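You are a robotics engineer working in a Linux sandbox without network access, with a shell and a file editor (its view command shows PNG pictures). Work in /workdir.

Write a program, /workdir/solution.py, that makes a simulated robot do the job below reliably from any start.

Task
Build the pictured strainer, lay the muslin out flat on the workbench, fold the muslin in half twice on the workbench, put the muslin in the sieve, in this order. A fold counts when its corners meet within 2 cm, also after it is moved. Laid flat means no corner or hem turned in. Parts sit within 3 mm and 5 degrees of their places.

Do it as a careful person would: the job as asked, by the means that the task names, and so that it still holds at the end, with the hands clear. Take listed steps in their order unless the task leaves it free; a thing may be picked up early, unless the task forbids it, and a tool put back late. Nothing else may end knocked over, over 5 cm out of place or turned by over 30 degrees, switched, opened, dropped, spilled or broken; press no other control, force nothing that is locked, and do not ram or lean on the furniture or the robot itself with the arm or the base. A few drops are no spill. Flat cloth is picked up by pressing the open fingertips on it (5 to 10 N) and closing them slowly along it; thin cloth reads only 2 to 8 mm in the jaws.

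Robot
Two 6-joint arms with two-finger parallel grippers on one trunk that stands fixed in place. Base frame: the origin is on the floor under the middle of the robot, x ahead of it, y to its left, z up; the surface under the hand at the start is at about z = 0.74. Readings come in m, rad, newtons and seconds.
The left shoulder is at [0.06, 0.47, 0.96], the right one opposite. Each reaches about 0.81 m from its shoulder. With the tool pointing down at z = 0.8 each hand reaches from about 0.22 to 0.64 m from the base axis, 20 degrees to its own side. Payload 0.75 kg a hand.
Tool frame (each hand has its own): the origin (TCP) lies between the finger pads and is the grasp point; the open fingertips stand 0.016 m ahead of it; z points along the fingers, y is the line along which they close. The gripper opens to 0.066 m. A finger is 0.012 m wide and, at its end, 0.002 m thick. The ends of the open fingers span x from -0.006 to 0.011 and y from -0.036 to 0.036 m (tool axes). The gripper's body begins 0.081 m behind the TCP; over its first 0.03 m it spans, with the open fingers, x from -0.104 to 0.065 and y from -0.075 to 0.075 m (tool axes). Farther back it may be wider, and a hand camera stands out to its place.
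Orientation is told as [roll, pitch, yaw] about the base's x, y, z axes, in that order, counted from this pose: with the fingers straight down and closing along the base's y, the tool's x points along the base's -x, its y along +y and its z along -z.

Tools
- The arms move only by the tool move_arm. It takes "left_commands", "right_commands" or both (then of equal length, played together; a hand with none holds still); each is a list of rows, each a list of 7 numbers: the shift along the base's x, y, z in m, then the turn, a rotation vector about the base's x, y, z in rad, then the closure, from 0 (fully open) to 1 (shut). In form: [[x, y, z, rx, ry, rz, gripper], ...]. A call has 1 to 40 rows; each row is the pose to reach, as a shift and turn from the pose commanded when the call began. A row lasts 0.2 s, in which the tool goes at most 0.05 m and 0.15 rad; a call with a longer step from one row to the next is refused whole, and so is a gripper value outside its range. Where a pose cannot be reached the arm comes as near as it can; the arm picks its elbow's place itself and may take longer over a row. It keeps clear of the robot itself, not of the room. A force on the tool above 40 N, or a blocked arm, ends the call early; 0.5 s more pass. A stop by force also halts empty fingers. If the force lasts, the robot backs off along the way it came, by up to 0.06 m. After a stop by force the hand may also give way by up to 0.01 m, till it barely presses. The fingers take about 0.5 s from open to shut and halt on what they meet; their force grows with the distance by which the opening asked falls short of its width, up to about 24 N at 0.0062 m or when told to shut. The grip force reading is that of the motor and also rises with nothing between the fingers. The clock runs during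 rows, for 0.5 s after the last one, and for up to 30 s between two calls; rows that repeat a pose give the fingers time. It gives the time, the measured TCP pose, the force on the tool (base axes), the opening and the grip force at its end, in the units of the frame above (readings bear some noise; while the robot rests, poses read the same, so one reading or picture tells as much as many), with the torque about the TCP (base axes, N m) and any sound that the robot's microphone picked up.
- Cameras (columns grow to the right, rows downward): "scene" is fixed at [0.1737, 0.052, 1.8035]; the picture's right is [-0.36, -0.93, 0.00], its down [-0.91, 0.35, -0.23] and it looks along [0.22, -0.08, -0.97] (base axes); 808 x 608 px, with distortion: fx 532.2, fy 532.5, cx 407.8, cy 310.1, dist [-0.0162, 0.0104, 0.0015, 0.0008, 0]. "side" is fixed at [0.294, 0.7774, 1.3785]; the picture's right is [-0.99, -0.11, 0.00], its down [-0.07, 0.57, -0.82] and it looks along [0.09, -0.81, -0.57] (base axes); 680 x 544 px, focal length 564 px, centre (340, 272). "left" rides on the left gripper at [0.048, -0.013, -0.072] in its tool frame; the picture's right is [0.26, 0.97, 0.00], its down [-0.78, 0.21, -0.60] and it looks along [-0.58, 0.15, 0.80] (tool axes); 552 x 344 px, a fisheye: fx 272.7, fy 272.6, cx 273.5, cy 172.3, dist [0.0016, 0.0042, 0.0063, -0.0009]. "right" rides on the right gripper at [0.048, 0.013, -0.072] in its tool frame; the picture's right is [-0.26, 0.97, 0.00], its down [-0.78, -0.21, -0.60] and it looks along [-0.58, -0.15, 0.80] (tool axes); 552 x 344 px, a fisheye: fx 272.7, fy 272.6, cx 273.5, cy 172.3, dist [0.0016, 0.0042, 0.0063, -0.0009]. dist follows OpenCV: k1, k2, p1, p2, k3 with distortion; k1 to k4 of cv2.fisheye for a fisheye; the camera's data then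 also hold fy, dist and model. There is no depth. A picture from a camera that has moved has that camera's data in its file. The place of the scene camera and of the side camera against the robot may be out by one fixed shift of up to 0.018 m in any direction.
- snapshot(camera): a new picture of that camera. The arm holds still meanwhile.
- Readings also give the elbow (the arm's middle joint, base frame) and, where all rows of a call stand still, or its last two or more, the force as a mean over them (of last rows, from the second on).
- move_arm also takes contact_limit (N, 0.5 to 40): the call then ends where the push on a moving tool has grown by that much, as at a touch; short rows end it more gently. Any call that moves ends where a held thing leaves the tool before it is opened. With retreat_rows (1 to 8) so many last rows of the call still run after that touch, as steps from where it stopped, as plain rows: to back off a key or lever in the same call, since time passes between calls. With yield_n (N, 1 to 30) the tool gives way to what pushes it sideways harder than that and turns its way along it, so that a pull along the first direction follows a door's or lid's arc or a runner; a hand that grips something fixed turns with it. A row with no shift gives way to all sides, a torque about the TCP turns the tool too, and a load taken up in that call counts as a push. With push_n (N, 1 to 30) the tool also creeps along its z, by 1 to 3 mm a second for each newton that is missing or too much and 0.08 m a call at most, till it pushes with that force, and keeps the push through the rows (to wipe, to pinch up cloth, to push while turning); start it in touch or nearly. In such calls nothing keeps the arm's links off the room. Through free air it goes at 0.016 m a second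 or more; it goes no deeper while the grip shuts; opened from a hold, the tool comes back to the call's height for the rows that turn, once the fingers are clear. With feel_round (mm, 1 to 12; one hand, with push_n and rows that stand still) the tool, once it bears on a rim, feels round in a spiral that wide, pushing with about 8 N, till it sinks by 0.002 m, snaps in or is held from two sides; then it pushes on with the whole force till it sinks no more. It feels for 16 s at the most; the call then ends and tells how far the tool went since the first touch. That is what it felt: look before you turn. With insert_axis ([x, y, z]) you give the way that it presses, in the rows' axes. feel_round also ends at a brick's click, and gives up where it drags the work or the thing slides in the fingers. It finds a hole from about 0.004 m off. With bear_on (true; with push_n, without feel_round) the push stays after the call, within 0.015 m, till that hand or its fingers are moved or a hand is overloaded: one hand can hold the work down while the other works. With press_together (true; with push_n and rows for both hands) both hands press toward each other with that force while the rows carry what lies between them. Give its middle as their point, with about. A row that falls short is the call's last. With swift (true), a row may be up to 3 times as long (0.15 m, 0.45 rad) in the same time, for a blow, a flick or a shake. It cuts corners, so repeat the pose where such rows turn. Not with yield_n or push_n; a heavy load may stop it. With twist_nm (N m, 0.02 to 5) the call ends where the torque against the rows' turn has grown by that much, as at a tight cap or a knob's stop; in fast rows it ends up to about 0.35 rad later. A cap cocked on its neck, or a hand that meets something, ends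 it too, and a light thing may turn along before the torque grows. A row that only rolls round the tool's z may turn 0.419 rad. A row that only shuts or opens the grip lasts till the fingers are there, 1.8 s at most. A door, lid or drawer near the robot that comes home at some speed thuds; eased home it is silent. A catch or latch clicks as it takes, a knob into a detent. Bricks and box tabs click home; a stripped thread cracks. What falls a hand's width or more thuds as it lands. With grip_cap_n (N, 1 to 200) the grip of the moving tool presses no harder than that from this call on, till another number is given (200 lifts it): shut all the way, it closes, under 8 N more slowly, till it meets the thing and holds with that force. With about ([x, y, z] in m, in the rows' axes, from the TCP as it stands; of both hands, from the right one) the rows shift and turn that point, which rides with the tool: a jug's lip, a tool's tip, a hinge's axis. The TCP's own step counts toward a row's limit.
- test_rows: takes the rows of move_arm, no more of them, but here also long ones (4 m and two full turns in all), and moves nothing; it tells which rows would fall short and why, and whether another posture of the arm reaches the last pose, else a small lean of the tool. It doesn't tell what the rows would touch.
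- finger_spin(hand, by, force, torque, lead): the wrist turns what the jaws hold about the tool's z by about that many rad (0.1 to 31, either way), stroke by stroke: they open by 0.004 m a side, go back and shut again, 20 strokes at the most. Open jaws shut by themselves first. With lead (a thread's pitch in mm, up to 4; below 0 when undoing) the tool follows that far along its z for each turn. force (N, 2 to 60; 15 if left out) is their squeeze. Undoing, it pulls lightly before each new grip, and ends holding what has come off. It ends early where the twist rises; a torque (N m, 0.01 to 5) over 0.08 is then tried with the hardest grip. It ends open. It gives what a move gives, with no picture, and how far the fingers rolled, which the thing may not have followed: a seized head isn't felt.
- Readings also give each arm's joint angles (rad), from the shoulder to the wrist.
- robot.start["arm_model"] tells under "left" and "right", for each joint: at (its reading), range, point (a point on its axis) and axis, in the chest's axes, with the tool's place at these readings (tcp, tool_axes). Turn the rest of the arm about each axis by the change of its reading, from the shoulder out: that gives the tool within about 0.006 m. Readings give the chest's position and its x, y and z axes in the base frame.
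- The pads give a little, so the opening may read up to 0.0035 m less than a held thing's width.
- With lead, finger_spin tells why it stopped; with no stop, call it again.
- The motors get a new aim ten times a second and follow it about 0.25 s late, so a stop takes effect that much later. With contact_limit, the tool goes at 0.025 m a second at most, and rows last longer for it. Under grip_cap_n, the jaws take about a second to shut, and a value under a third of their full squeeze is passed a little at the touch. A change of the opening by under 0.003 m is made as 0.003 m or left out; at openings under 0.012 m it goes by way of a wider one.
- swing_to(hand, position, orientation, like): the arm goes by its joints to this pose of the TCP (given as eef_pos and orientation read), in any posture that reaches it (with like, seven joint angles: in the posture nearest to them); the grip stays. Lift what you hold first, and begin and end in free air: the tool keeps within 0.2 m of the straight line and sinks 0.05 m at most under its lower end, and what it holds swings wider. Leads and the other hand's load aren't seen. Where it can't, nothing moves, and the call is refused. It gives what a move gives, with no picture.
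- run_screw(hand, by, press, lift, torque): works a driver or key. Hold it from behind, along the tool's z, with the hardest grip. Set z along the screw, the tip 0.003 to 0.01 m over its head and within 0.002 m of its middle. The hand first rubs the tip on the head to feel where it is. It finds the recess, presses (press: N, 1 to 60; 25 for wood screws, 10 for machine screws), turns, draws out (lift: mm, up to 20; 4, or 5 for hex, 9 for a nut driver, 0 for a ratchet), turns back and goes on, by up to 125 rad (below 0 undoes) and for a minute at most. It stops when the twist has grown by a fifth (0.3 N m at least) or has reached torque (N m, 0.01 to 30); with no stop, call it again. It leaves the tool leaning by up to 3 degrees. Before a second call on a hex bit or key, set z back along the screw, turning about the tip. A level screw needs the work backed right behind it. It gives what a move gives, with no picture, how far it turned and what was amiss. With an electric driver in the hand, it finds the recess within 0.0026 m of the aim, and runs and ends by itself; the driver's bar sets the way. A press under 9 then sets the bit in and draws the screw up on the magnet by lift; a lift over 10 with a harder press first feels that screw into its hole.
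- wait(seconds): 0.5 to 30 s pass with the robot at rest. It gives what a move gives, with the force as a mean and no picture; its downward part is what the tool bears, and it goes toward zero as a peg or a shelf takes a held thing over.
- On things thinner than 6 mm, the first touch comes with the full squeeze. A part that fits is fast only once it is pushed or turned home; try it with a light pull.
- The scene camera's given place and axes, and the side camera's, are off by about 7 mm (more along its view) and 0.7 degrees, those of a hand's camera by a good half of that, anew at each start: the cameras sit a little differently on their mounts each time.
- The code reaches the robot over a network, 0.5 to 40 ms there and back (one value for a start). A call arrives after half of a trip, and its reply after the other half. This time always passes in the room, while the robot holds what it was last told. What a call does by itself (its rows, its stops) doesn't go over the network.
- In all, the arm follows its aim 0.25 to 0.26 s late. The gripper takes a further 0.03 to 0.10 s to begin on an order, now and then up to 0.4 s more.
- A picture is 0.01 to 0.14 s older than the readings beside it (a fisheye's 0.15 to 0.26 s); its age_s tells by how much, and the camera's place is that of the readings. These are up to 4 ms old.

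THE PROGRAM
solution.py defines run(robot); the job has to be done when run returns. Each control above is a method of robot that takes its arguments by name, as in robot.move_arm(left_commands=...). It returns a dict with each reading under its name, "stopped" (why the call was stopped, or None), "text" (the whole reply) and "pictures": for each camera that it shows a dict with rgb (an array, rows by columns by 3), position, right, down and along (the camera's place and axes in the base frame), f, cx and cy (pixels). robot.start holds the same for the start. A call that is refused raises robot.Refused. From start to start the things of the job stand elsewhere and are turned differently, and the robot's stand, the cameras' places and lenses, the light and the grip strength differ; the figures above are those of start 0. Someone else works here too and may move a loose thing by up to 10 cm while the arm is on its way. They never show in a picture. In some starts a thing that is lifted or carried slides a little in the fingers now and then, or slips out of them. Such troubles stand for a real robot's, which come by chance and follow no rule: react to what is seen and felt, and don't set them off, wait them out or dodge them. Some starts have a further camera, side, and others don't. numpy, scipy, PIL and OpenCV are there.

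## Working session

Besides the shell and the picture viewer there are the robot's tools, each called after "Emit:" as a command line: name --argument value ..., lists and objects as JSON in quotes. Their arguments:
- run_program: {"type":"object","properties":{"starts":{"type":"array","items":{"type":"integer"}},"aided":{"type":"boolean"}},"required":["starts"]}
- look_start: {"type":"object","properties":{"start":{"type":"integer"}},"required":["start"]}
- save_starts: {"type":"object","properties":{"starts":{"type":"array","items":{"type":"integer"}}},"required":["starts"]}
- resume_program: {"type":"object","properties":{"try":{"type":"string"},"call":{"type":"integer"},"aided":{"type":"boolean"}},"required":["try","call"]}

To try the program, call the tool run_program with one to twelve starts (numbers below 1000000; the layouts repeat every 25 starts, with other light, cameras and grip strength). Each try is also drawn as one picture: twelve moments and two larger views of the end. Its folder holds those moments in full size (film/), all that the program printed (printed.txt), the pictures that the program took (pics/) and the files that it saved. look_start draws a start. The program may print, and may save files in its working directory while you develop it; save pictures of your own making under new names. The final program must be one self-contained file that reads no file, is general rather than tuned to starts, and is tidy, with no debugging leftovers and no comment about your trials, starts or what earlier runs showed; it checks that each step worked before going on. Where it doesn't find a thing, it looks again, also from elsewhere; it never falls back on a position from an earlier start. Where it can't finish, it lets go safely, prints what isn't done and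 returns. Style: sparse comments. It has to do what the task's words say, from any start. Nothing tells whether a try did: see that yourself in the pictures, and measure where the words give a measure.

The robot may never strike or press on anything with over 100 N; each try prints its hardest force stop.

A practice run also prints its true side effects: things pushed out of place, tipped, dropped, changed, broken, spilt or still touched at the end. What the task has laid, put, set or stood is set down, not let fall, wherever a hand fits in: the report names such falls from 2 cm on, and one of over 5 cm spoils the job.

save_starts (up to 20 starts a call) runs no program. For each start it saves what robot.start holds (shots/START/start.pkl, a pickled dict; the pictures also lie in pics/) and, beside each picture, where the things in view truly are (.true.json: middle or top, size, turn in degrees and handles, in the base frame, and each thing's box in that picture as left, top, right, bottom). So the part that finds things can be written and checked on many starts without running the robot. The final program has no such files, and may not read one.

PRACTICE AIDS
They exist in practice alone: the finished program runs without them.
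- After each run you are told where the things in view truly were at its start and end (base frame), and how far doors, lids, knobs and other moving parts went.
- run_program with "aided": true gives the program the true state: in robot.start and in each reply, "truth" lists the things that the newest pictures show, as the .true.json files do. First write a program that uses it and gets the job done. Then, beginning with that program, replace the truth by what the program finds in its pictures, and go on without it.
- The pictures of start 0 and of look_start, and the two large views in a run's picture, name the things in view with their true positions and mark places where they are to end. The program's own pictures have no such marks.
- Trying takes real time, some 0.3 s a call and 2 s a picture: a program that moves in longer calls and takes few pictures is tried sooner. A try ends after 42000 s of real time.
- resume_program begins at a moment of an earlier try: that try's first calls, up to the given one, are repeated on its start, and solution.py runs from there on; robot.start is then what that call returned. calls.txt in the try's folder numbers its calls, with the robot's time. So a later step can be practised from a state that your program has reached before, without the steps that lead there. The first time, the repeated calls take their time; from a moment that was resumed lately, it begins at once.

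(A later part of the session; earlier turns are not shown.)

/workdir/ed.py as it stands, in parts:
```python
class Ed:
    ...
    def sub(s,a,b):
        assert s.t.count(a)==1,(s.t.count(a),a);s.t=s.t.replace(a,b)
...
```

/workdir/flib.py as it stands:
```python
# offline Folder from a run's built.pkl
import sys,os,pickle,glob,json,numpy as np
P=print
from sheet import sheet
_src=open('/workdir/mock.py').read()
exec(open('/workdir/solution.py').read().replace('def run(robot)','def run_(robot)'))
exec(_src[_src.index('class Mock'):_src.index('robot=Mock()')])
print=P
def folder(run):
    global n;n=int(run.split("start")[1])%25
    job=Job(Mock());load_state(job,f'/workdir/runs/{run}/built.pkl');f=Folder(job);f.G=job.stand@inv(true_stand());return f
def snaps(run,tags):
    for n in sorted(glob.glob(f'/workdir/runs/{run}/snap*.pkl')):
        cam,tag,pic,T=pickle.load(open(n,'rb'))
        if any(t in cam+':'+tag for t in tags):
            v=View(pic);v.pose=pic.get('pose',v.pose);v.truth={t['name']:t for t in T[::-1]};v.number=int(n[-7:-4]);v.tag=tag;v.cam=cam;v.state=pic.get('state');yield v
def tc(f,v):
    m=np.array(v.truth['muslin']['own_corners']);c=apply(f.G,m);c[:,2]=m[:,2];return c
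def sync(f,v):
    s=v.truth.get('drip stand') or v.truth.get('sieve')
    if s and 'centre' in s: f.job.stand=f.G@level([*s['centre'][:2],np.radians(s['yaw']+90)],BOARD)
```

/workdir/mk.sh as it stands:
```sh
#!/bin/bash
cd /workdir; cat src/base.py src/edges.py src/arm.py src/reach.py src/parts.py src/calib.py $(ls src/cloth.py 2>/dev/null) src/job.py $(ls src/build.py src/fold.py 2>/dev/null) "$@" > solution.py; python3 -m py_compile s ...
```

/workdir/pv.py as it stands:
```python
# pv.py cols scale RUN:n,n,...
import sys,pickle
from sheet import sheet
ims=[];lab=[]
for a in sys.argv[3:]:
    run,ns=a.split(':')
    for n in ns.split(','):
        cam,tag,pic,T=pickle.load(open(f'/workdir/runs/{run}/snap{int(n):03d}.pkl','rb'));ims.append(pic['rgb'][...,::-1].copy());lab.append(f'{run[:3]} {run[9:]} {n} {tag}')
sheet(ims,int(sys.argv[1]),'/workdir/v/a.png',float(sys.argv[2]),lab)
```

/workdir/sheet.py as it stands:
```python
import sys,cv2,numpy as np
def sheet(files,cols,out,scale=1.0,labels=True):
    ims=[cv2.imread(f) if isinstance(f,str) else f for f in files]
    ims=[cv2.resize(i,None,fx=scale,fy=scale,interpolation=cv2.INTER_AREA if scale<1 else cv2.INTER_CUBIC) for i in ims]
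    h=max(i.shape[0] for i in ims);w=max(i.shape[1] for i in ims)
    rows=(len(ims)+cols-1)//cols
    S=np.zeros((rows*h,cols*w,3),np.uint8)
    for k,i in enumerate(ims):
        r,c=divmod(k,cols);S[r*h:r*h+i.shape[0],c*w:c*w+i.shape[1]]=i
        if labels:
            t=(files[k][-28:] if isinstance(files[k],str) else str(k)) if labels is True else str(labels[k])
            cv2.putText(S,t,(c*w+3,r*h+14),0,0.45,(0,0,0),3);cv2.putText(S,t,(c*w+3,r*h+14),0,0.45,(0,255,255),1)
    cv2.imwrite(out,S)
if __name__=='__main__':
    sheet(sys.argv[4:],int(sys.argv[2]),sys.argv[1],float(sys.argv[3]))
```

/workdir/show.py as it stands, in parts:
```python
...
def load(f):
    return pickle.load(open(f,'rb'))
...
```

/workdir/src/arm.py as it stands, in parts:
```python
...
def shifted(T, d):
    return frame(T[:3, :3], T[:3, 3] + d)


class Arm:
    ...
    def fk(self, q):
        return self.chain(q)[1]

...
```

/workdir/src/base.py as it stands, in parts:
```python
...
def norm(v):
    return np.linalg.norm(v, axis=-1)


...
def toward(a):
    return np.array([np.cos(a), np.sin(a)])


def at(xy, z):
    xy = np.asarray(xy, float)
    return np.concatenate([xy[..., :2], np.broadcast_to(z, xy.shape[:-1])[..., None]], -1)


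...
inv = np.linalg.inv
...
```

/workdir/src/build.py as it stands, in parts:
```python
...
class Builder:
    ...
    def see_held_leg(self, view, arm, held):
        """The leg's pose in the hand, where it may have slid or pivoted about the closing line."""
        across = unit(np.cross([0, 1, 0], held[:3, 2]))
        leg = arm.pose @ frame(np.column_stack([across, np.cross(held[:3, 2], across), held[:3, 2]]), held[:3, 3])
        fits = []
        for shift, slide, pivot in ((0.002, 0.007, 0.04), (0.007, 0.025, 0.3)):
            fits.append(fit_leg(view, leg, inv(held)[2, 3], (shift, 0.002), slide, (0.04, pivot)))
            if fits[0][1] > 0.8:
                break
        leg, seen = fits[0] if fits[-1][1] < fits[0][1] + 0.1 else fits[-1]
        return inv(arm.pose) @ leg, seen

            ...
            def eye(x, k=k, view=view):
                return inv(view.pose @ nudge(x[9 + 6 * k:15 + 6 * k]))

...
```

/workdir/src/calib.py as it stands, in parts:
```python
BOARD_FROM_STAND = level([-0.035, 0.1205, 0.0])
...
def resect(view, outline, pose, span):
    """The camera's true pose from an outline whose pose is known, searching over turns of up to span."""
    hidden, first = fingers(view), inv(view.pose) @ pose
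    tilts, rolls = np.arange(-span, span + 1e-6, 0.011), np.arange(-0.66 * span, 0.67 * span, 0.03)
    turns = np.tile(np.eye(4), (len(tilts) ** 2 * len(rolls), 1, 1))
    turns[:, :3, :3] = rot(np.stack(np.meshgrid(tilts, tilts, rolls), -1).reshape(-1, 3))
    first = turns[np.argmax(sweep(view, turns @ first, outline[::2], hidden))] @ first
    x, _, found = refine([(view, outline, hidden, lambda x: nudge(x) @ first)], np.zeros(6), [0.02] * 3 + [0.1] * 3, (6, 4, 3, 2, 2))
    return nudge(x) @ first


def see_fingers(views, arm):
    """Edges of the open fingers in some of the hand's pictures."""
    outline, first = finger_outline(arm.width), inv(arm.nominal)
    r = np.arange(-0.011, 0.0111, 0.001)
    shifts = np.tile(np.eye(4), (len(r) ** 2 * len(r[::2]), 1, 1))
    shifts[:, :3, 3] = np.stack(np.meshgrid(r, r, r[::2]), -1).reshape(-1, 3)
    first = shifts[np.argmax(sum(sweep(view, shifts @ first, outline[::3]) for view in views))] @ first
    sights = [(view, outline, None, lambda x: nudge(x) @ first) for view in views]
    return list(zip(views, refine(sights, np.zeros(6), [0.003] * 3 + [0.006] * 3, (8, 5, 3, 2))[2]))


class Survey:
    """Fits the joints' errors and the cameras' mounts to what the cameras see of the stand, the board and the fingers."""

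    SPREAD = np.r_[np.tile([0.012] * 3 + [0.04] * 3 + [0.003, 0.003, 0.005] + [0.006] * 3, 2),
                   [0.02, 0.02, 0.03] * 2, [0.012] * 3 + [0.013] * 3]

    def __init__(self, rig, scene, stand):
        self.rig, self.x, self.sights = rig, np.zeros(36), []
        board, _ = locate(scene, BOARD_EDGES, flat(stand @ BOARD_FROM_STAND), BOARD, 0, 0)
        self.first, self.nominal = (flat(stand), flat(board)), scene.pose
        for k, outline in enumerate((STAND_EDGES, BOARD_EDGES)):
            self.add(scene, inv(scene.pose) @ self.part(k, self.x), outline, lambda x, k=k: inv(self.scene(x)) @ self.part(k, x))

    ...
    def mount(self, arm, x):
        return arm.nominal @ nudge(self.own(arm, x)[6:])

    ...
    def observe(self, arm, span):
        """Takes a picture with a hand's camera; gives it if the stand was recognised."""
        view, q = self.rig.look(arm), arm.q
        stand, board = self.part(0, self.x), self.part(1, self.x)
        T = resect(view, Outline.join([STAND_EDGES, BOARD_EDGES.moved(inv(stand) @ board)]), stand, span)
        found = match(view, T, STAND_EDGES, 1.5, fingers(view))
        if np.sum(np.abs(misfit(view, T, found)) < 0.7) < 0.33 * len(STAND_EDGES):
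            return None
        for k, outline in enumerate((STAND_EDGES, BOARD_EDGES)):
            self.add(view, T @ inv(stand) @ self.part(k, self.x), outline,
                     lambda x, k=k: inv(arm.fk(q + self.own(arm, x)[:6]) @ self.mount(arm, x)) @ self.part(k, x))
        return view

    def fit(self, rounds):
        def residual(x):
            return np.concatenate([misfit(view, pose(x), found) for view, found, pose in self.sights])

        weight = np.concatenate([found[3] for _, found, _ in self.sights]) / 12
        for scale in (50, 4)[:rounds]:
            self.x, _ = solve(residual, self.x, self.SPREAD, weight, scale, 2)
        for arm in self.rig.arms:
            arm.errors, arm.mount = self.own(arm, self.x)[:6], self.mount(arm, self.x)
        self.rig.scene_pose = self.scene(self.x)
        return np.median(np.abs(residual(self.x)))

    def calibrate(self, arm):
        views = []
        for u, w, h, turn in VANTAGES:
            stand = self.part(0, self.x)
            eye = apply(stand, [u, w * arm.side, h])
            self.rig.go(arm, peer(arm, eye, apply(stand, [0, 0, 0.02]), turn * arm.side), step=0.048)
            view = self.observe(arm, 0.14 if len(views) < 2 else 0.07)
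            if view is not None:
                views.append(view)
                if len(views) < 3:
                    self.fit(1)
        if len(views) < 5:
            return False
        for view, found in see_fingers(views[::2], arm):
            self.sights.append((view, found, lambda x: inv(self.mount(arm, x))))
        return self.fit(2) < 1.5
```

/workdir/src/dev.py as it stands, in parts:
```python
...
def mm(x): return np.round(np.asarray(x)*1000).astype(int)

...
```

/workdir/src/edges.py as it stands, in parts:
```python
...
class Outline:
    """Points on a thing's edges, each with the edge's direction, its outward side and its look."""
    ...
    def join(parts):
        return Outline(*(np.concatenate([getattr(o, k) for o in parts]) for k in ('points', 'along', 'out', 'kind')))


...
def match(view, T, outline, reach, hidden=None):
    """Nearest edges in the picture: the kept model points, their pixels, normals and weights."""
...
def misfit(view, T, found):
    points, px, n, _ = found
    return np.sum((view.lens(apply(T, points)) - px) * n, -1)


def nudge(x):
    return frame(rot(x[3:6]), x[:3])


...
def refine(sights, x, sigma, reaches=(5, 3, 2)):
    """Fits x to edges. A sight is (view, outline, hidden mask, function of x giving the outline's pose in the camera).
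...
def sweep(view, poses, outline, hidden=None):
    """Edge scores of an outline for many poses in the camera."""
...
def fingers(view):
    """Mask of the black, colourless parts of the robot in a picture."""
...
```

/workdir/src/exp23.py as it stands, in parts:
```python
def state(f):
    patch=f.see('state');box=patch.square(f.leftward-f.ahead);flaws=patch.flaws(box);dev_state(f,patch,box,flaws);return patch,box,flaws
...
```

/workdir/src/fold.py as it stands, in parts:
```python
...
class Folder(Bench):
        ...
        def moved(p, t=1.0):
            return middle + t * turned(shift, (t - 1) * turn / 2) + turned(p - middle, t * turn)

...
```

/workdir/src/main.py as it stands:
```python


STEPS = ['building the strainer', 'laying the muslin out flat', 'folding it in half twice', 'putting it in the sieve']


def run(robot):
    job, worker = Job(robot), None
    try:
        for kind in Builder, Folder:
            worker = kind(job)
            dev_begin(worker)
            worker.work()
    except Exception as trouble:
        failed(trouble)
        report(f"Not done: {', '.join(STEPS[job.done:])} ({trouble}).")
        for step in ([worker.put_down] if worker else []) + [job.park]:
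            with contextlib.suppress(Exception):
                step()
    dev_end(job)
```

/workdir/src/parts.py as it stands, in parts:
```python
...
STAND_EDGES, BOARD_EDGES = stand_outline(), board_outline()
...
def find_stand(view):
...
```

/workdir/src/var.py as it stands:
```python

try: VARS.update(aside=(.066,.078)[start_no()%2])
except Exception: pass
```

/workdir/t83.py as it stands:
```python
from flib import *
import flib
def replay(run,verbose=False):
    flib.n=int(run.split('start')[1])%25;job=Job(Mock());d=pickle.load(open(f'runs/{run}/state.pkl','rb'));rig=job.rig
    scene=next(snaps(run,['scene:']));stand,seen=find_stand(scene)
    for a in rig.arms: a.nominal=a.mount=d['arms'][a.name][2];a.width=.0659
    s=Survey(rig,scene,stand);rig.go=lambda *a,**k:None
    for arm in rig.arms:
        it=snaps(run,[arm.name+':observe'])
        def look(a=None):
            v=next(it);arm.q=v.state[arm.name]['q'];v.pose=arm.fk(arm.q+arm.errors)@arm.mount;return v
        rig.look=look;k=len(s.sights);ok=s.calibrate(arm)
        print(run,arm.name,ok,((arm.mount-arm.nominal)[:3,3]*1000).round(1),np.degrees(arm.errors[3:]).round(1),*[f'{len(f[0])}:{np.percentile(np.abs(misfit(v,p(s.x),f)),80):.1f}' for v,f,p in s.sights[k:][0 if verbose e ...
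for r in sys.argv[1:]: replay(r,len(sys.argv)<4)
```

```bash
cd /workdir && python3 - <<'E'
from ed import *
with Ed('calib.py') as e:
    e.sub('''    r = np.arange(-0.011, 0.0111, 0.001)
    shifts = np.tile(np.eye(4), (len(r) ** 2 * len(r[::2]), 1, 1))
    shifts[:, :3, 3] = np.stack(np.meshgrid(r, r, r[::2]), -1).reshape(-1, 3)
    first = shifts[np.argmax(sum(sweep(view, shifts @ first, outline[::3]) for view in views))] @ first
''','''    steps = np.mgrid[-16:17, -14:15, -19:24:1.5].reshape(3, -1).T / 1000
    shifts = np.tile(np.eye(4), (len(steps), 1, 1))
    shifts[:, :3, 3] = steps
    first = first @ shifts[np.argmax(sum(sweep(view, first @ shifts, outline[::3]) for view in views))]
''')
    e.sub('''        for view, found in see_fingers(views[::2], arm):
            self.sights.append((view, found, lambda x: inv(self.mount(arm, x))))
        return self.fit(2) < 1.5
''','''        tips = see_fingers(views[::2], arm)
        self.sights += [(view, found, lambda x: inv(self.mount(arm, x))) for view, found in tips]
        return self.fit(3) < 1.5 and np.mean([np.sum(np.abs(misfit(view, inv(arm.mount), found)) < 2) for view, found in tips]) > 70
''')
    e.sub('for scale in (50, 4)[:rounds]','for scale in (50, 12, 4)[:rounds]')
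    e.sub('x, _, found = refine([(view, outline, hidden, lambda x: nudge(x) @ first)], np.zeros(6), [0.02] * 3 + [0.1] * 3, (6, 4, 3, 2, 2))','x = refine([(view, outline, hidden, lambda x: nudge(x) @ first)], np.zeros(6), [0.02] * 3 + [0.1] * 3, (6, 4, 3, 2, 2))[0]')
with Ed('build.py') as e:
    e.sub('(shift, 0.002), slide','(shift, min(shift, 0.004)), slide')
E
./mk.sh src/dev.py src/var.py src/main.py; python3 t83.py $(cd runs; ls -d 076* 057_start31 057_start47) | cut -c1-110; cat src/reach.py | sed -n 1,171p
```

```text
057_start31 left False [ 0.1  4.7 -1.8] [-1.4 -1.4 -1.2] 134:0.9 36:1.4 173:1.5 27:1.6
057_start31 right True [ 2.4  4.5 -7. ] [1.6 1.6 0.1] 96:0.5 96:0.8 95:0.7 93:0.5
057_start47 left True [ 0.8 -1.1  1. ] [-1.8  1.4 -2. ] 99:0.9 107:0.7 107:0.8 108:0.9
057_start47 right True [  4.9   1.  -12.3] [ 0.2  3.4 -3.5] 102:0.8 96:0.7 96:0.7 88:0.7
076_start27 left True [ 6.  -1.3 -3.5] [-1.3  1.8 -1.8] 101:0.7 102:0.7 107:0.9 107:0.6
076_start27 right True [ 3.7  2.5 -1.8] [-0.  -1.  -2.3] 102:0.7 99:0.7 98:0.8 101:0.7
076_start28 left True [ 6.6 -6.2 -3.1] [0.9 2.1 1.6] 96:0.8 104:0.8 101:0.8 94:0.8
076_start28 right True [ 0.3 -0.3  0.4] [-6.  -1.2 -3.6] 105:0.9 107:0.9 107:0.9 102:0.8
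076_start30 left True [ 0.4 -1.6 -0.5] [-1.7  0.1 -2.3] 107:1.0 107:1.0 108:1.1 108:1.0
076_start30 right True [ 0.2  0.3 -5. ] [-2.3 -2.8 -2.1] 106:0.7 98:0.6 101:0.7 101:0.7
076_start33 left True [-1.7 -2.9  4. ] [-0.4 -0.6  0.2] 107:1.1 108:1.0 107:1.1 107:1.0
076_start33 right True [-0.1 -1.  -4.3] [-0.5 -0.8 -0.3] 108:0.8 98:0.9 104:0.7 94:0.8
076_start36 left True [ 3.7 -3.1  0.9] [-3.1 -0.9 -2.2] 104:0.9 103:0.9 104:0.8 105:0.9
076_start36 right True [-0.5 -2.3 -3.1] [ 2.8 -1.4 -1.2] 107:0.5 104:0.5 101:0.6 96:0.6
076_start39 left True [ 3.1  2.5 -6.4] [ 0.3 -0.5  2.7] 104:0.7 106:0.7 100:0.5 107:0.6
076_start39 right True [ 1.2 -0.8  0.9] [ 0.5 -0.2  1.1] 108:0.6 106:0.6 107:0.5 104:0.5
076_start41 left True [  8.7   2.3 -12.2] [ 5.6 -0.4  5.1] 94:0.5 104:0.5 103:0.5 103:0.7
076_start41 right True [ 3.4  1.3 -0.4] [ 2.1 -1.5 -3.8] 107:0.6 105:0.5 106:0.6 104:0.5
076_start44 left True [ 3.4 -1.9  2.9] [-0.7 -3.4  2.6] 105:0.6 106:0.8 107:0.7 99:0.6
076_start44 right True [-2.9  3.1  4. ] [-8.6  1.5 -0.8] 102:1.3 104:1.4 106:1.6 108:1.3


# The hand as boxes in the tool's frame: fingers, knuckles, rail, both camera mounts and wrist.
HAND_BOXES = np.array([[[-0.011, -0.024, -0.025], [0.011, 0.024, -0.005]], [[-0.022, -0.05, -0.081], [0.022, 0.05, -0.03]],
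                       [[-0.037, -0.075, -0.115], [0.037, 0.075, -0.081]], [[0.0, -0.028, -0.1], [0.066, 0.028, -0.06]],
                       [[-0.108, -0.03, -0.14], [0.0, 0.03, -0.078]], [[-0.04, -0.045, -0.24], [0.04, 0.045, -0.115]]])
HAND_PLAY = np.array([0, 0, 0, 0, 0.013, 0.003])
HAND_CORNERS = np.array([[box[i, 0], box[j, 1], box[k, 2]] for box in HAND_BOXES for i in (0, 1) for j in (0, 1) for k in (0, 1)])


def tilted(yaw, tilt):
    """Orientations with the fingers turned by yaw about the vertical and then swung out by the level vector tilt."""
    yaw, tilt = np.atleast_1d(yaw), np.atleast_2d(tilt)
    return rot(at(tilt[:, ::-1] * [1, -1], 0.0)) @ rot(yaw[:, None] * UP) @ DOWN


def yaw_and_tilt(T):
    tilt = unit(T[:2, 2]) * np.arccos(np.clip(-T[2, 2], -1, 1))
    return heading(DOWN @ tilted(0.0, tilt)[0].T @ -T[:3, 0]), tilt


def tip_of(T):
    return apply(T, [0, 0, TIP])


def rocked(T, e, angle):
    """T turned about its fingertips so that the finger on the side of e goes down."""
    R = rot(angle * np.cross(UP, e)) @ T[:3, :3]
    return frame(R, tip_of(T) - TIP * R[:, 2])


def span_at(height):
    """How far out from the shoulder the wrist gets at a height above it."""
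    steep = HIGH[1] + KINK - 0.02
    drop = UPPER * np.cos(steep) - height
    hanging = UPPER * np.sin(steep) + np.sqrt(np.maximum(FORE ** 2 - drop ** 2, 0))
    return np.where(drop > 0.04, hanging, np.sqrt(np.maximum(0.596 ** 2 - height ** 2, 0)))


def gap_to(T, points):
    local = apply(inv(T), points[norm(points - T[:3, 3]) < 0.3])[:, None]
    beyond = np.maximum(HAND_BOXES[:, 0] - local, local - HAND_BOXES[:, 1])
    return (norm(np.maximum(beyond, 0)) + np.minimum(beyond.max(-1), 0) - HAND_PLAY).min(initial=1.0)


def clearance(T, points):
    """How far a hand stays from the bench, from the robot's own stand and from some points."""
    x, _, z = apply(T, HAND_CORNERS[8:]).T
    return min(gap_to(T, points), z.min() - BENCH + 0.004, np.maximum(x - 0.172, z - 0.89).min())


def forearms_gap(arms, poses):
    lines = [np.linspace(*arm.chain(arm.ik(T))[0][1:], 9) for arm, T in zip(arms, poses)]
    return min(gap_to(poses[0], lines[1]) - 0.04, gap_to(poses[1], lines[0]) - 0.04, norm(lines[0][:, None] - lines[1]).min() - 0.08)


def hand_gaps(first, second):
    """For all pairs of two hands' poses, the widest gap that a plane between them leaves."""
    line = second[0, :3, 3] - first[0, :3, 3]
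    if norm(line[:2]) > 0.4:
        return np.ones((len(first), len(second)))
    turn, rise = (a.ravel() for a in np.meshgrid(heading(line) + np.arange(-0.9, 1, 0.3), np.arange(-0.9, 1, 0.225)))
    normals = at((toward(turn) * np.cos(rise)).T, np.sin(rise))
    a, b = (np.float32((HAND_CORNERS @ T[:, :3, :3].transpose(0, 2, 1) + T[:, None, :3, 3]) @ normals.T) for T in (first, second))
    return (b.min(1)[None] - a.max(1)[:, None]).max(-1)


class Wish:
    """A place for the fingertips with the yaw and tilt that would suit best.

    With level the closing line stays level; work gives the poses that the hand will take there, which must be free too."""

    def __init__(self, tip, yaw, tilt, level=False, last=None, turns=(-1.2, 1.2), flip=False, work=lambda T: [T]):
        self.tip, self.yaw, self.tilt = tip, yaw, np.asarray(tilt, float)
        self.level, self.last, self.turns, self.flip, self.work = level, last, turns, flip, work


class Hands:
    """Leads the fingertips along paths, turning and leaning the hands as reach and obstacles demand."""

    def __init__(self, rig, obstacles):
        self.rig, self.obstacles = rig, obstacles

    def options(self, arm, wish):
        """Poses for a wish with their costs and shortfalls, the cheapest first."""
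        bearing, tilt = arm.bearing(wish.tip), wish.tilt
        yaw = np.clip(wish.yaw, bearing - 2.65, bearing + 2.65)
        step = 0.1 if wish.level else 0.2
        yaws = yaw + step * np.arange(round(wish.turns[0] / step), round(wish.turns[1] / step) + 1)
        yaws = np.r_[yaws, [bearing] * int(yaws[0] < bearing < yaws[-1]), *[yaws + a for a in (-np.pi, np.pi) if wish.flip]]
        yaws = yaws[np.abs(yaws - bearing) < 2.7]
        if wish.level:
            yaws, leans = (g.ravel() for g in np.meshgrid(yaws, np.arange(-0.95, 0.96, 0.05)))
            tilts = toward(yaws).T * leans[:, None]
        else:
            tilts = [lean * toward(bearing + np.arange(-1.2, 1.21, 0.2)).T for lean in np.arange(0.1, 1.7, 0.1)]
            tilts += [tilt + r * toward(np.arange(8) * np.pi / 4).T for r in (0.1, 0.25)]
            tilts = np.vstack([tilt, [0, 0], *tilts] + ([wish.last[1]] if wish.last else []))
            yaws, tilts = np.repeat(yaws, len(tilts)), np.tile(tilts, (len(yaws), 1))
        R = tilted(yaws, tilts)
        pads = wish.tip - TIP * R[:, :, 2] + 0.005 * np.abs(R[:, 2, :1]) * UP
        wrist = pads - R @ (PAD + [0, 0, HAND]) - arm.shoulder
        short = np.maximum(norm(wrist[:, :2]) - np.minimum(span_at(wrist[:, 2] - 0.035 * wish.level), span_at(wrist[:, 2]) - 0.012 * wish.level), 0)
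        pads -= short[:, None] * at(unit(wrist[:, :2]), 0.0)
        cost = np.abs(wrap(yaws - yaw, np.pi)) + 0.6 * (np.abs(yaws - yaw) > np.pi / 2) + norm(tilts - tilt) + 100 * short + arm.awkward(R, pads)
        if wish.last:
            cost += 0.5 * np.abs(yaws - wish.last[0]) + 0.7 * norm(tilts - wish.last[1])
        best = np.argsort(cost)[:400]
        poses = np.tile(np.eye(4), (len(best), 1, 1))
        poses[:, :3, :3], poses[:, :3, 3] = R[best], pads[best]
        return cost[best], poses, short[best]

    def stances(self, wishes, strict=False):
        """Poses for one or both hands that keep clear of things and of each other."""
        arms = self.rig.arms
        costs, poses, shorts = zip(*(self.options(arm, wishes[arm]) if arm in wishes else (np.zeros(1), arm.pose[None], np.zeros(1)) for arm in arms))
        gaps = hand_gaps(*poses)
        total, rooms = costs[0][:, None] + costs[1] + 200 * np.maximum(0.014 - gaps, 0), {}
        while True:
            pair = np.unravel_index(np.argmin(total), total.shape)
            chosen = [poses[0][pair[0]], poses[1][pair[1]]]
            if not np.isfinite(total[pair]):
                raise Failure('a place is out of reach')
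            fresh = [k for k, arm in enumerate(arms) if arm in wishes and (arm, pair[k]) not in rooms]
            for k in fresh:
                work = wishes[arms[k]].work(chosen[k])
                room = rooms[arms[k], pair[k]] = min(min(clearance(T, self.obstacles), float(arms[k].reaches(T))) for T in work)
                cost = 40 * max(0.012 - room, 0) + 300 * max(0.004 - room, 0) + 2 * (room <= 0) if arms[k].reaches(chosen[k]) else np.inf
                (total.T if k else total)[pair[k]] += cost
            if not fresh:
                if pair in rooms or len(rooms) > 900:
                    break
                rooms[pair] = forearms_gap(arms, chosen)
                total[pair] += 200 * max(0.012 - rooms[pair], 0)
        if strict and (gaps[pair] < 0.007 or any(shorts[k][pair[k]] > 0.003 or rooms.get((arm, pair[k]), 1) < 0.001 for k, arm in enumerate(arms))):
            raise Failure('a place is out of reach')
        return {arm: T for arm, T in zip(arms, chosen) if arm in wishes}

    def route(self, routes):
        """Each route lists places for the fingertips and ends in a pose; gives poses in which the hands turn evenly on the way."""
        places = {arm: np.array([arm.tip, *way, tip_of(T)]) for arm, (way, T) in routes.items()}
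        marks = np.r_[0, np.cumsum(np.max([norm(np.diff(p, axis=0)) for p in places.values()], 0) + 1e-6)]
        times = np.concatenate([[0]] + [np.linspace(a, b, int(np.ceil((b - a) / 0.04)) + 1)[1:] for a, b in zip(marks, marks[1:])])
        steps = [{arm: arm.pose for arm in routes}] + [{arm: T for arm, (_, T) in routes.items()}] * (len(times) - 1)

        def attitude(arm, T):
            yaw, tilt = yaw_and_tilt(T)
            return np.r_[arm.bearing(T[:3, 3]) + wrap(yaw - arm.bearing(T[:3, 3])), tilt]

        def swept(A, B):
            return [between(A, B, t) for t in (0, 0.35, 0.7)]

        def wish(arm, i, neighbour, careful):
            first, final, last = (attitude(arm, steps[k][arm]) for k in (0, -1, neighbour))
            now = first + np.clip(1.4 * times[i] / marks[-1] - 0.15, 0, 1) * (final - first)
            now += 0.6 * careful * (last - now)
            return Wish(np.array([np.interp(times[i], marks, c) for c in places[arm].T]), now[0], now[1:], last=(last[0], last[1:]),
                        work=lambda T: swept(T, steps[neighbour][arm]) if careful else [T])

        inner = range(1, len(times) - 1)
        for i in inner:
            steps[i] = self.stances({arm: wish(arm, i, i - 1, False) for arm in routes})
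        for side in (1, -1):
            for i in inner[::-side]:
                tight = {arm: min(clearance(T, self.obstacles) for T in swept(steps[i][arm], steps[i + side][arm])) < 0.002 for arm in routes}
                if any(tight.values()):
                    steps[i] = self.stances({arm: wish(arm, i, i + side, tight[arm]) for arm in routes})
        return {arm: [step[arm] for step in steps[1:]] for arm in routes}

    def travel(self, routes, step=0.04, **options):
        return self.rig.move(self.route(routes), step, **options)
```

```bash
cd /workdir && python3 - <<'E'
from flib import *
print([(r[-2:],len(list(snaps(r[5:],['left:observe']))),len(list(snaps(r[5:],['right:observe'])))) for r in sorted(glob.glob('runs/057*'))])
E
python3 t83.py 057_start31 | cut -c1-250; grep -B6 -A3 "pinch B" runs/076_start27/log.txt | cut -c1-150; python3 pv.py 4 .7 057_start31:2,3,4,5,6,7,8,9
```

```text
[('25', 8, 8), ('26', 8, 8), ('27', 8, 8), ('31', 24, 8), ('34', 8, 8), ('37', 8, 8), ('40', 8, 8), ('41', 8, 8), ('42', 8, 8), ('43', 8, 8), ('45', 8, 8), ('47', 8, 8)]
057_start31 left False [ 0.1  4.7 -1.8] [-1.4 -1.4 -1.2] 134:0.9 36:1.4 173:1.5 27:1.6
057_start31 right True [ 2.4  4.5 -7. ] [1.6 1.6 0.1] 148:1.0 33:6.0 231:0.5 45:0.5 225:0.8 64:0.7 236:0.5 43:0.8 221:1.0 18:1.2 228:0.4 44:0.5 236:1.0 10:0.6 242:0.9 76:1.1 96:0.5 96:0.8 95:0.7 93:0.5
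  land [-1 -1]
  land [1 0]
  land [-6 -1]
  held l [-16  13 -14] [ 3 18  9] r [-21  -6 -12] [ 1  8 12]
RAW1 289 L [ -9 -10] R [10  7] z [ 1 17  9  1] # 102
  folded [ 5  2  6 -5] [6 1 3 0] [19  9  4  2]
  pinch B0 r1.9 t61 s-34 # 105
  raised 1.9 tilt 0.57 [-42 -35   8] [-70 -50   1] # 107
  raised 1.9 tilt 0.57 [-25 -52  12] [-86 -84  25] # 109
  rolled 1.5 tilt -0.13 [-19 -61  21] [-88 -76   3] # 111
```

View /workdir/v/a.png

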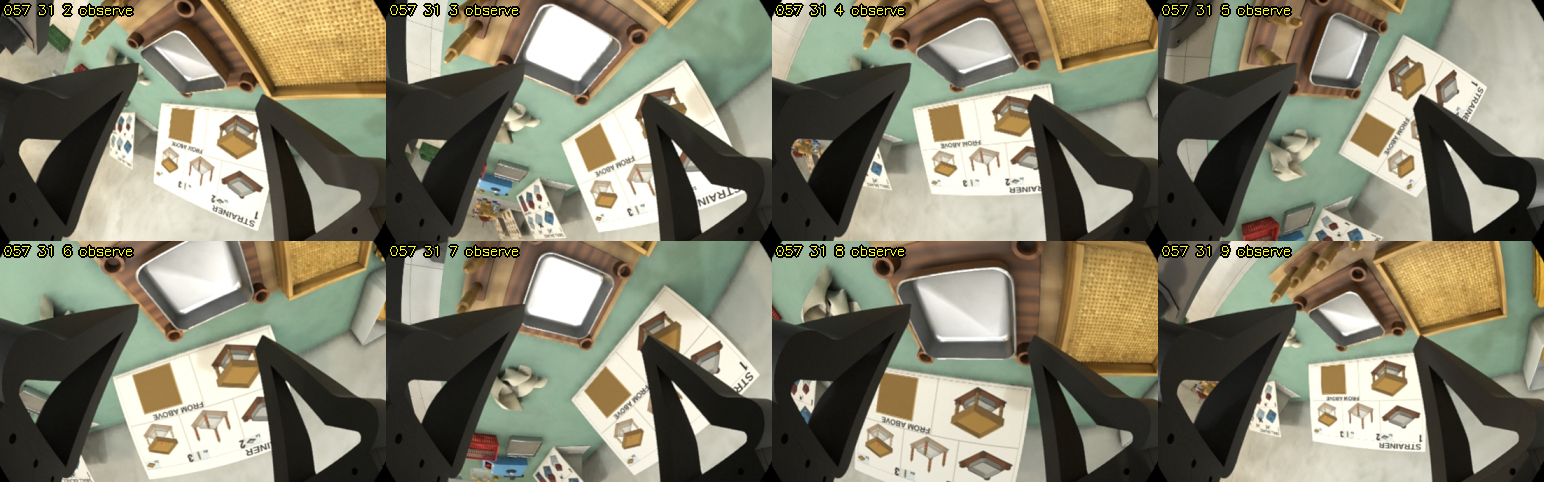

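```bash
cd /workdir && cat > t84.py <<'E'
from flib import *
print(len(STAND_EDGES))
for run in sys.argv[1:]:
  d=pickle.load(open(f'runs/{run}/state.pkl','rb'));out=[]
  for v in snaps(run,['scene:calibrate']):
    s,seen=find_stand(v);t=v.truth['drip stand'];out+=[f"[{seen:.2f} {mm(s[:2,3]-t['centre'][:2])}]"]
  for v in list(snaps(run,['left:observe']))[:8]+list(snaps(run,['right:observe']))[:8]:
    f=folder(run) if v.number==2 else f;arm=f.left if v.cam=='left' else f.right
    true=arm.fk(v.state[v.cam]['q']+arm.errors)@arm.mount;res=[]
    for P,span in (true,.02),(arm.fk(v.state[v.cam]['q'])@arm.nominal,.14):
        v.pose=P;st=d['stand'] if span<.1 else s
        T=resect(v,Outline.join([STAND_EDGES,BOARD_EDGES.moved(BOARD_FROM_STAND)]),st,span);found=match(v,T,STAND_EDGES,1.5,fingers(v))
        res+=[np.sum(np.abs(misfit(v,T,found))<.7)]
    e=mm(norm((d['stand']@inv(T)-true)[:3,3]));out+=[f'{res[0]}'+(f'/{res[1]}e{e}' if e>12 else '')]
  print(run[-2:],*out)
E
python3 t84.py $(cd runs; ls -d 057* 076*)
```

```text
320Traceback (most recent call last):
  File "/workdir/t84.py", line 6, in <module>
    s,seen=find_stand(v);t=v.truth['drip stand'];out+=[f"[{seen:.2f} {mm(s[:2,3]-t['centre'][:2])}]"]
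                           ~~~~~~~^^^^^^^^^^^^^^
KeyError: 'drip stand'
```

```bash
cd /workdir && sed -i "s/t=v.truth\['drip stand'\]/t={'centre':d['stand'][:3,3]}/" t84.py && python3 t84.py $(cd runs; ls -d 057* 076*)
```

```text
320
25 [0.92 [0 8]] 208 193 222 244 141 264 138 249 196 250 238 250 210 270 187 259
26 [0.92 [0 1]] 219 219 213 246 218 225 203 252 217 226 222 240 215 259 197 252
27 [0.92 [4 3]] 191 251 204 229 230 243 195 216 219 232 196 215 220 216 252 215
31 [0.90 [ 38 -11]] [0.90 [ 38 -11]] [0.90 [ 38 -11]] 197/77e29 177/81e43 192/56e40 182/83e37 165/86e29 183/118e25 155/33e40 231/87e37 216 226 223/115e46 214/96e43 216/103e45 220 211/94e42 225
34 [0.93 [25 27]] 208/111e42 246 194/49e33 247 204 269 204 255 214/64e38 254/116e29 218/80e34 238 195/63e28 272/123e30 189/73e36 244/138e31
37 [0.93 [ -1 -23]] 181/81e25 193 217/130e22 249 168 251 172 236/156e34 212/113e32 241/106e23 218 250 168 268 190/73e37 248Traceback (most recent call last):
  File "/workdir/t84.py", line 8, in <module>
    f=folder(run) if v.number==2 else f;arm=f.left if v.cam=='left' else f.right
      ~~~~~~^^^^^
  File "/workdir/flib.py", line 11, in folder
    job=Job(Mock());load_state(job,f'/workdir/runs/{run}/built.pkl');f=Folder(job);f.G=job.stand@inv(true_stand());return f
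                    ~~~~~~~~~~^^^^^^^^^^^^^^^^^^^^^^^^^^^^^^^^^^^^^^
  File "<string>", line 2591, in load_state
FileNotFoundError: [Errno 2] No such file or directory: '/workdir/runs/057_start40/built.pkl'
```

```bash
cd /workdir && python3 - <<'E'
from ed import *
with Ed('calib.py') as e:
    e.sub('''        T = resect(view, Outline.join([STAND_EDGES, BOARD_EDGES.moved(inv(stand) @ board)]), stand, span)
        found = match(view, T, STAND_EDGES, 1.5, fingers(view))
        if np.sum(np.abs(misfit(view, T, found)) < 0.7) < 0.33 * len(STAND_EDGES):
            return None
''','''        both, fits = Outline.join([STAND_EDGES, BOARD_EDGES.moved(inv(stand) @ board)]), []
        for k in range(16):
            T = resect(view, both, shifted(stand, 0.015 * np.sqrt(k) * at(toward(2.4 * k), 0.0)), span)
            fits.append((np.sum(np.abs(misfit(view, T, match(view, T, STAND_EDGES, 1.5, fingers(view)))) < 0.7) / len(STAND_EDGES), T))
            if fits[-1][0] > 0.6:
                break
        seen, T = max(fits, key=lambda fit: fit[0])
        if seen < 0.42:
            return None
''')
    e.sub("[0.02, 0.02, 0.03] * 2, [0.012] * 3 + [0.013] * 3]","[0.04, 0.04, 0.03] * 2, [0.014] * 3 + [0.015] * 3]")
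E
./mk.sh src/dev.py src/var.py src/main.py; sed -i "s/,\*\[f'{len(f\[0\])}.*/,*[len(f[0]) if np.median(np.abs(misfit(v,p(s.x),f)))<1 else 'X' for v,f,p in s.sights[k:-4:2]])/" t83.py; time python3 t83.py $(cd runs; ls -d 057* 076_start{28,33,44}) | cut -c10-110
```

```text
25 left True [ 0.3 -0.7  2.6] [-2.3  1.5  0. ] 230 197 226 244 153 269 149 257
25 right True [ 4.1 -1.9 -8.5] [ 0.3  1.4 -1.3] 218 255 242 253 219 284 200 265
26 left True [-1.6 -3.4  0.1] [-1.4 -0.6 -3.1] 241 224 226 246 228 238 222 258
26 right True [ 2.   1.7 -0.3] [ 1.6 -0.8  2.1] 245 230 233 247 228 269 213 259
27 left True [ 6.  -1.5 -3.4] [-1.4  1.7 -1.9] 203 259 222 245 248 244 205 245
27 right True [ 3.3  2.4 -2. ] [ 0.2 -1.1 -2.4] 248 256 214 253 242 244 266 260
31 left True [-2.5 -3.2 -0.5] [ 1.8 -0.7 -0.2] 211 181 197 183 177 183 161 246
31 right True [ 2.4  4.4 -6.9] [1.6 1.6 0.7] 244 231 238 242 221 228 233 249
34 left True [-1.3  0.6 -3.8] [4.8 1.2 1.2] 223 255 202 251 208 276 221 260
34 right True [-0.3 -1.7 -0.5] [ 2.   1.1 -0.6] 238 263 227 246 202 281 209 264
37 left True [-0.9 -1.7  0.4] [ 0.5  1.4 -0.2] 202 194 232 250 179 252 183 258
37 right True [ 2.6  0.2 -5.4] [ 0.9  1.8 -3.9] 236 248 228 259 182 276 203 258
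40 left True [-1.7 -0.7  1.9] [-0.1  2.1  2.7] 225 258 223 242 212 277 160 247
40 right True [-2.3 -0.5  0.5] [ 3.1  1.  -1.1] 225 248 235 236 210 262 220 247
41 left True [  8.6   2.  -12.2] [ 5.6 -0.4  4.9] 225 220 201 246 220 217 164 256
41 right True [ 3.2  1.2 -0.6] [ 2.1 -1.6 -3.7] 238 258 239 242 250 265 229 264
42 left True [ 5.5 -2.  -8.1] [1.  0.9 0.5] 217 242 228 250 221 247 163 257
42 right True [ 1.  -3.9 -1.3] [ 1.8  0.2 -1. ] 250 279 245 258 249 256 146 271
43 left True [ 6.3  2.  -8.1] [-1.5  0.8  2.4] 183 259 224 243 205 253 174 255
43 right True [-1.4 -0.9  1.9] [-4.4 -1.1  1.1] 245 250 231 249 226 283 217 266
45 left True [-3.7 -0.   0.7] [-0.2 -1.9  0.2] 228 220 227 248 231 225 211 254
45 right True [-0.5  1.5 -4.6] [ 1.7  0.6 -0.4] 230 252 197 243 210 266 206 250
47 left True [ 0.8 -1.1  1. ] [-1.8  1.4 -2. ] 231 242 228 246 169 247 166 259
47 right True [  5.    0.9 -12.2] [ 0.2  3.3 -3.5] 207 256 211 251 154 276 257
28 left True [ 6.6 -6.2 -3.1] [0.9 2.1 1.6] 214 259 230 239 231 239 229 254
28 right True [ 0.3 -0.1  0.4] [-5.9 -1.  -3.6] 244 235 243 236 276 207 256
33 left True [-1.7 -2.9  4. ] [-0.5 -0.6  0.2] 229 236 223 244 220 243 231 256
33 right True [-0.1 -1.  -4.3] [-0.5 -0.8 -0.3] 229 247 210 246 217 277 198 250
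44 left True [ 3.4 -1.9  3. ] [-0.7 -3.4  2.6] 222 252 225 245 209 262 200 239
44 right True [-2.9  3.1  4. ] [-8.7  1.5 -0.7] 208 224 221 246 X 266 185 247
real	3m39.621s
user	3m56.055s
sys	0m4.273s
```

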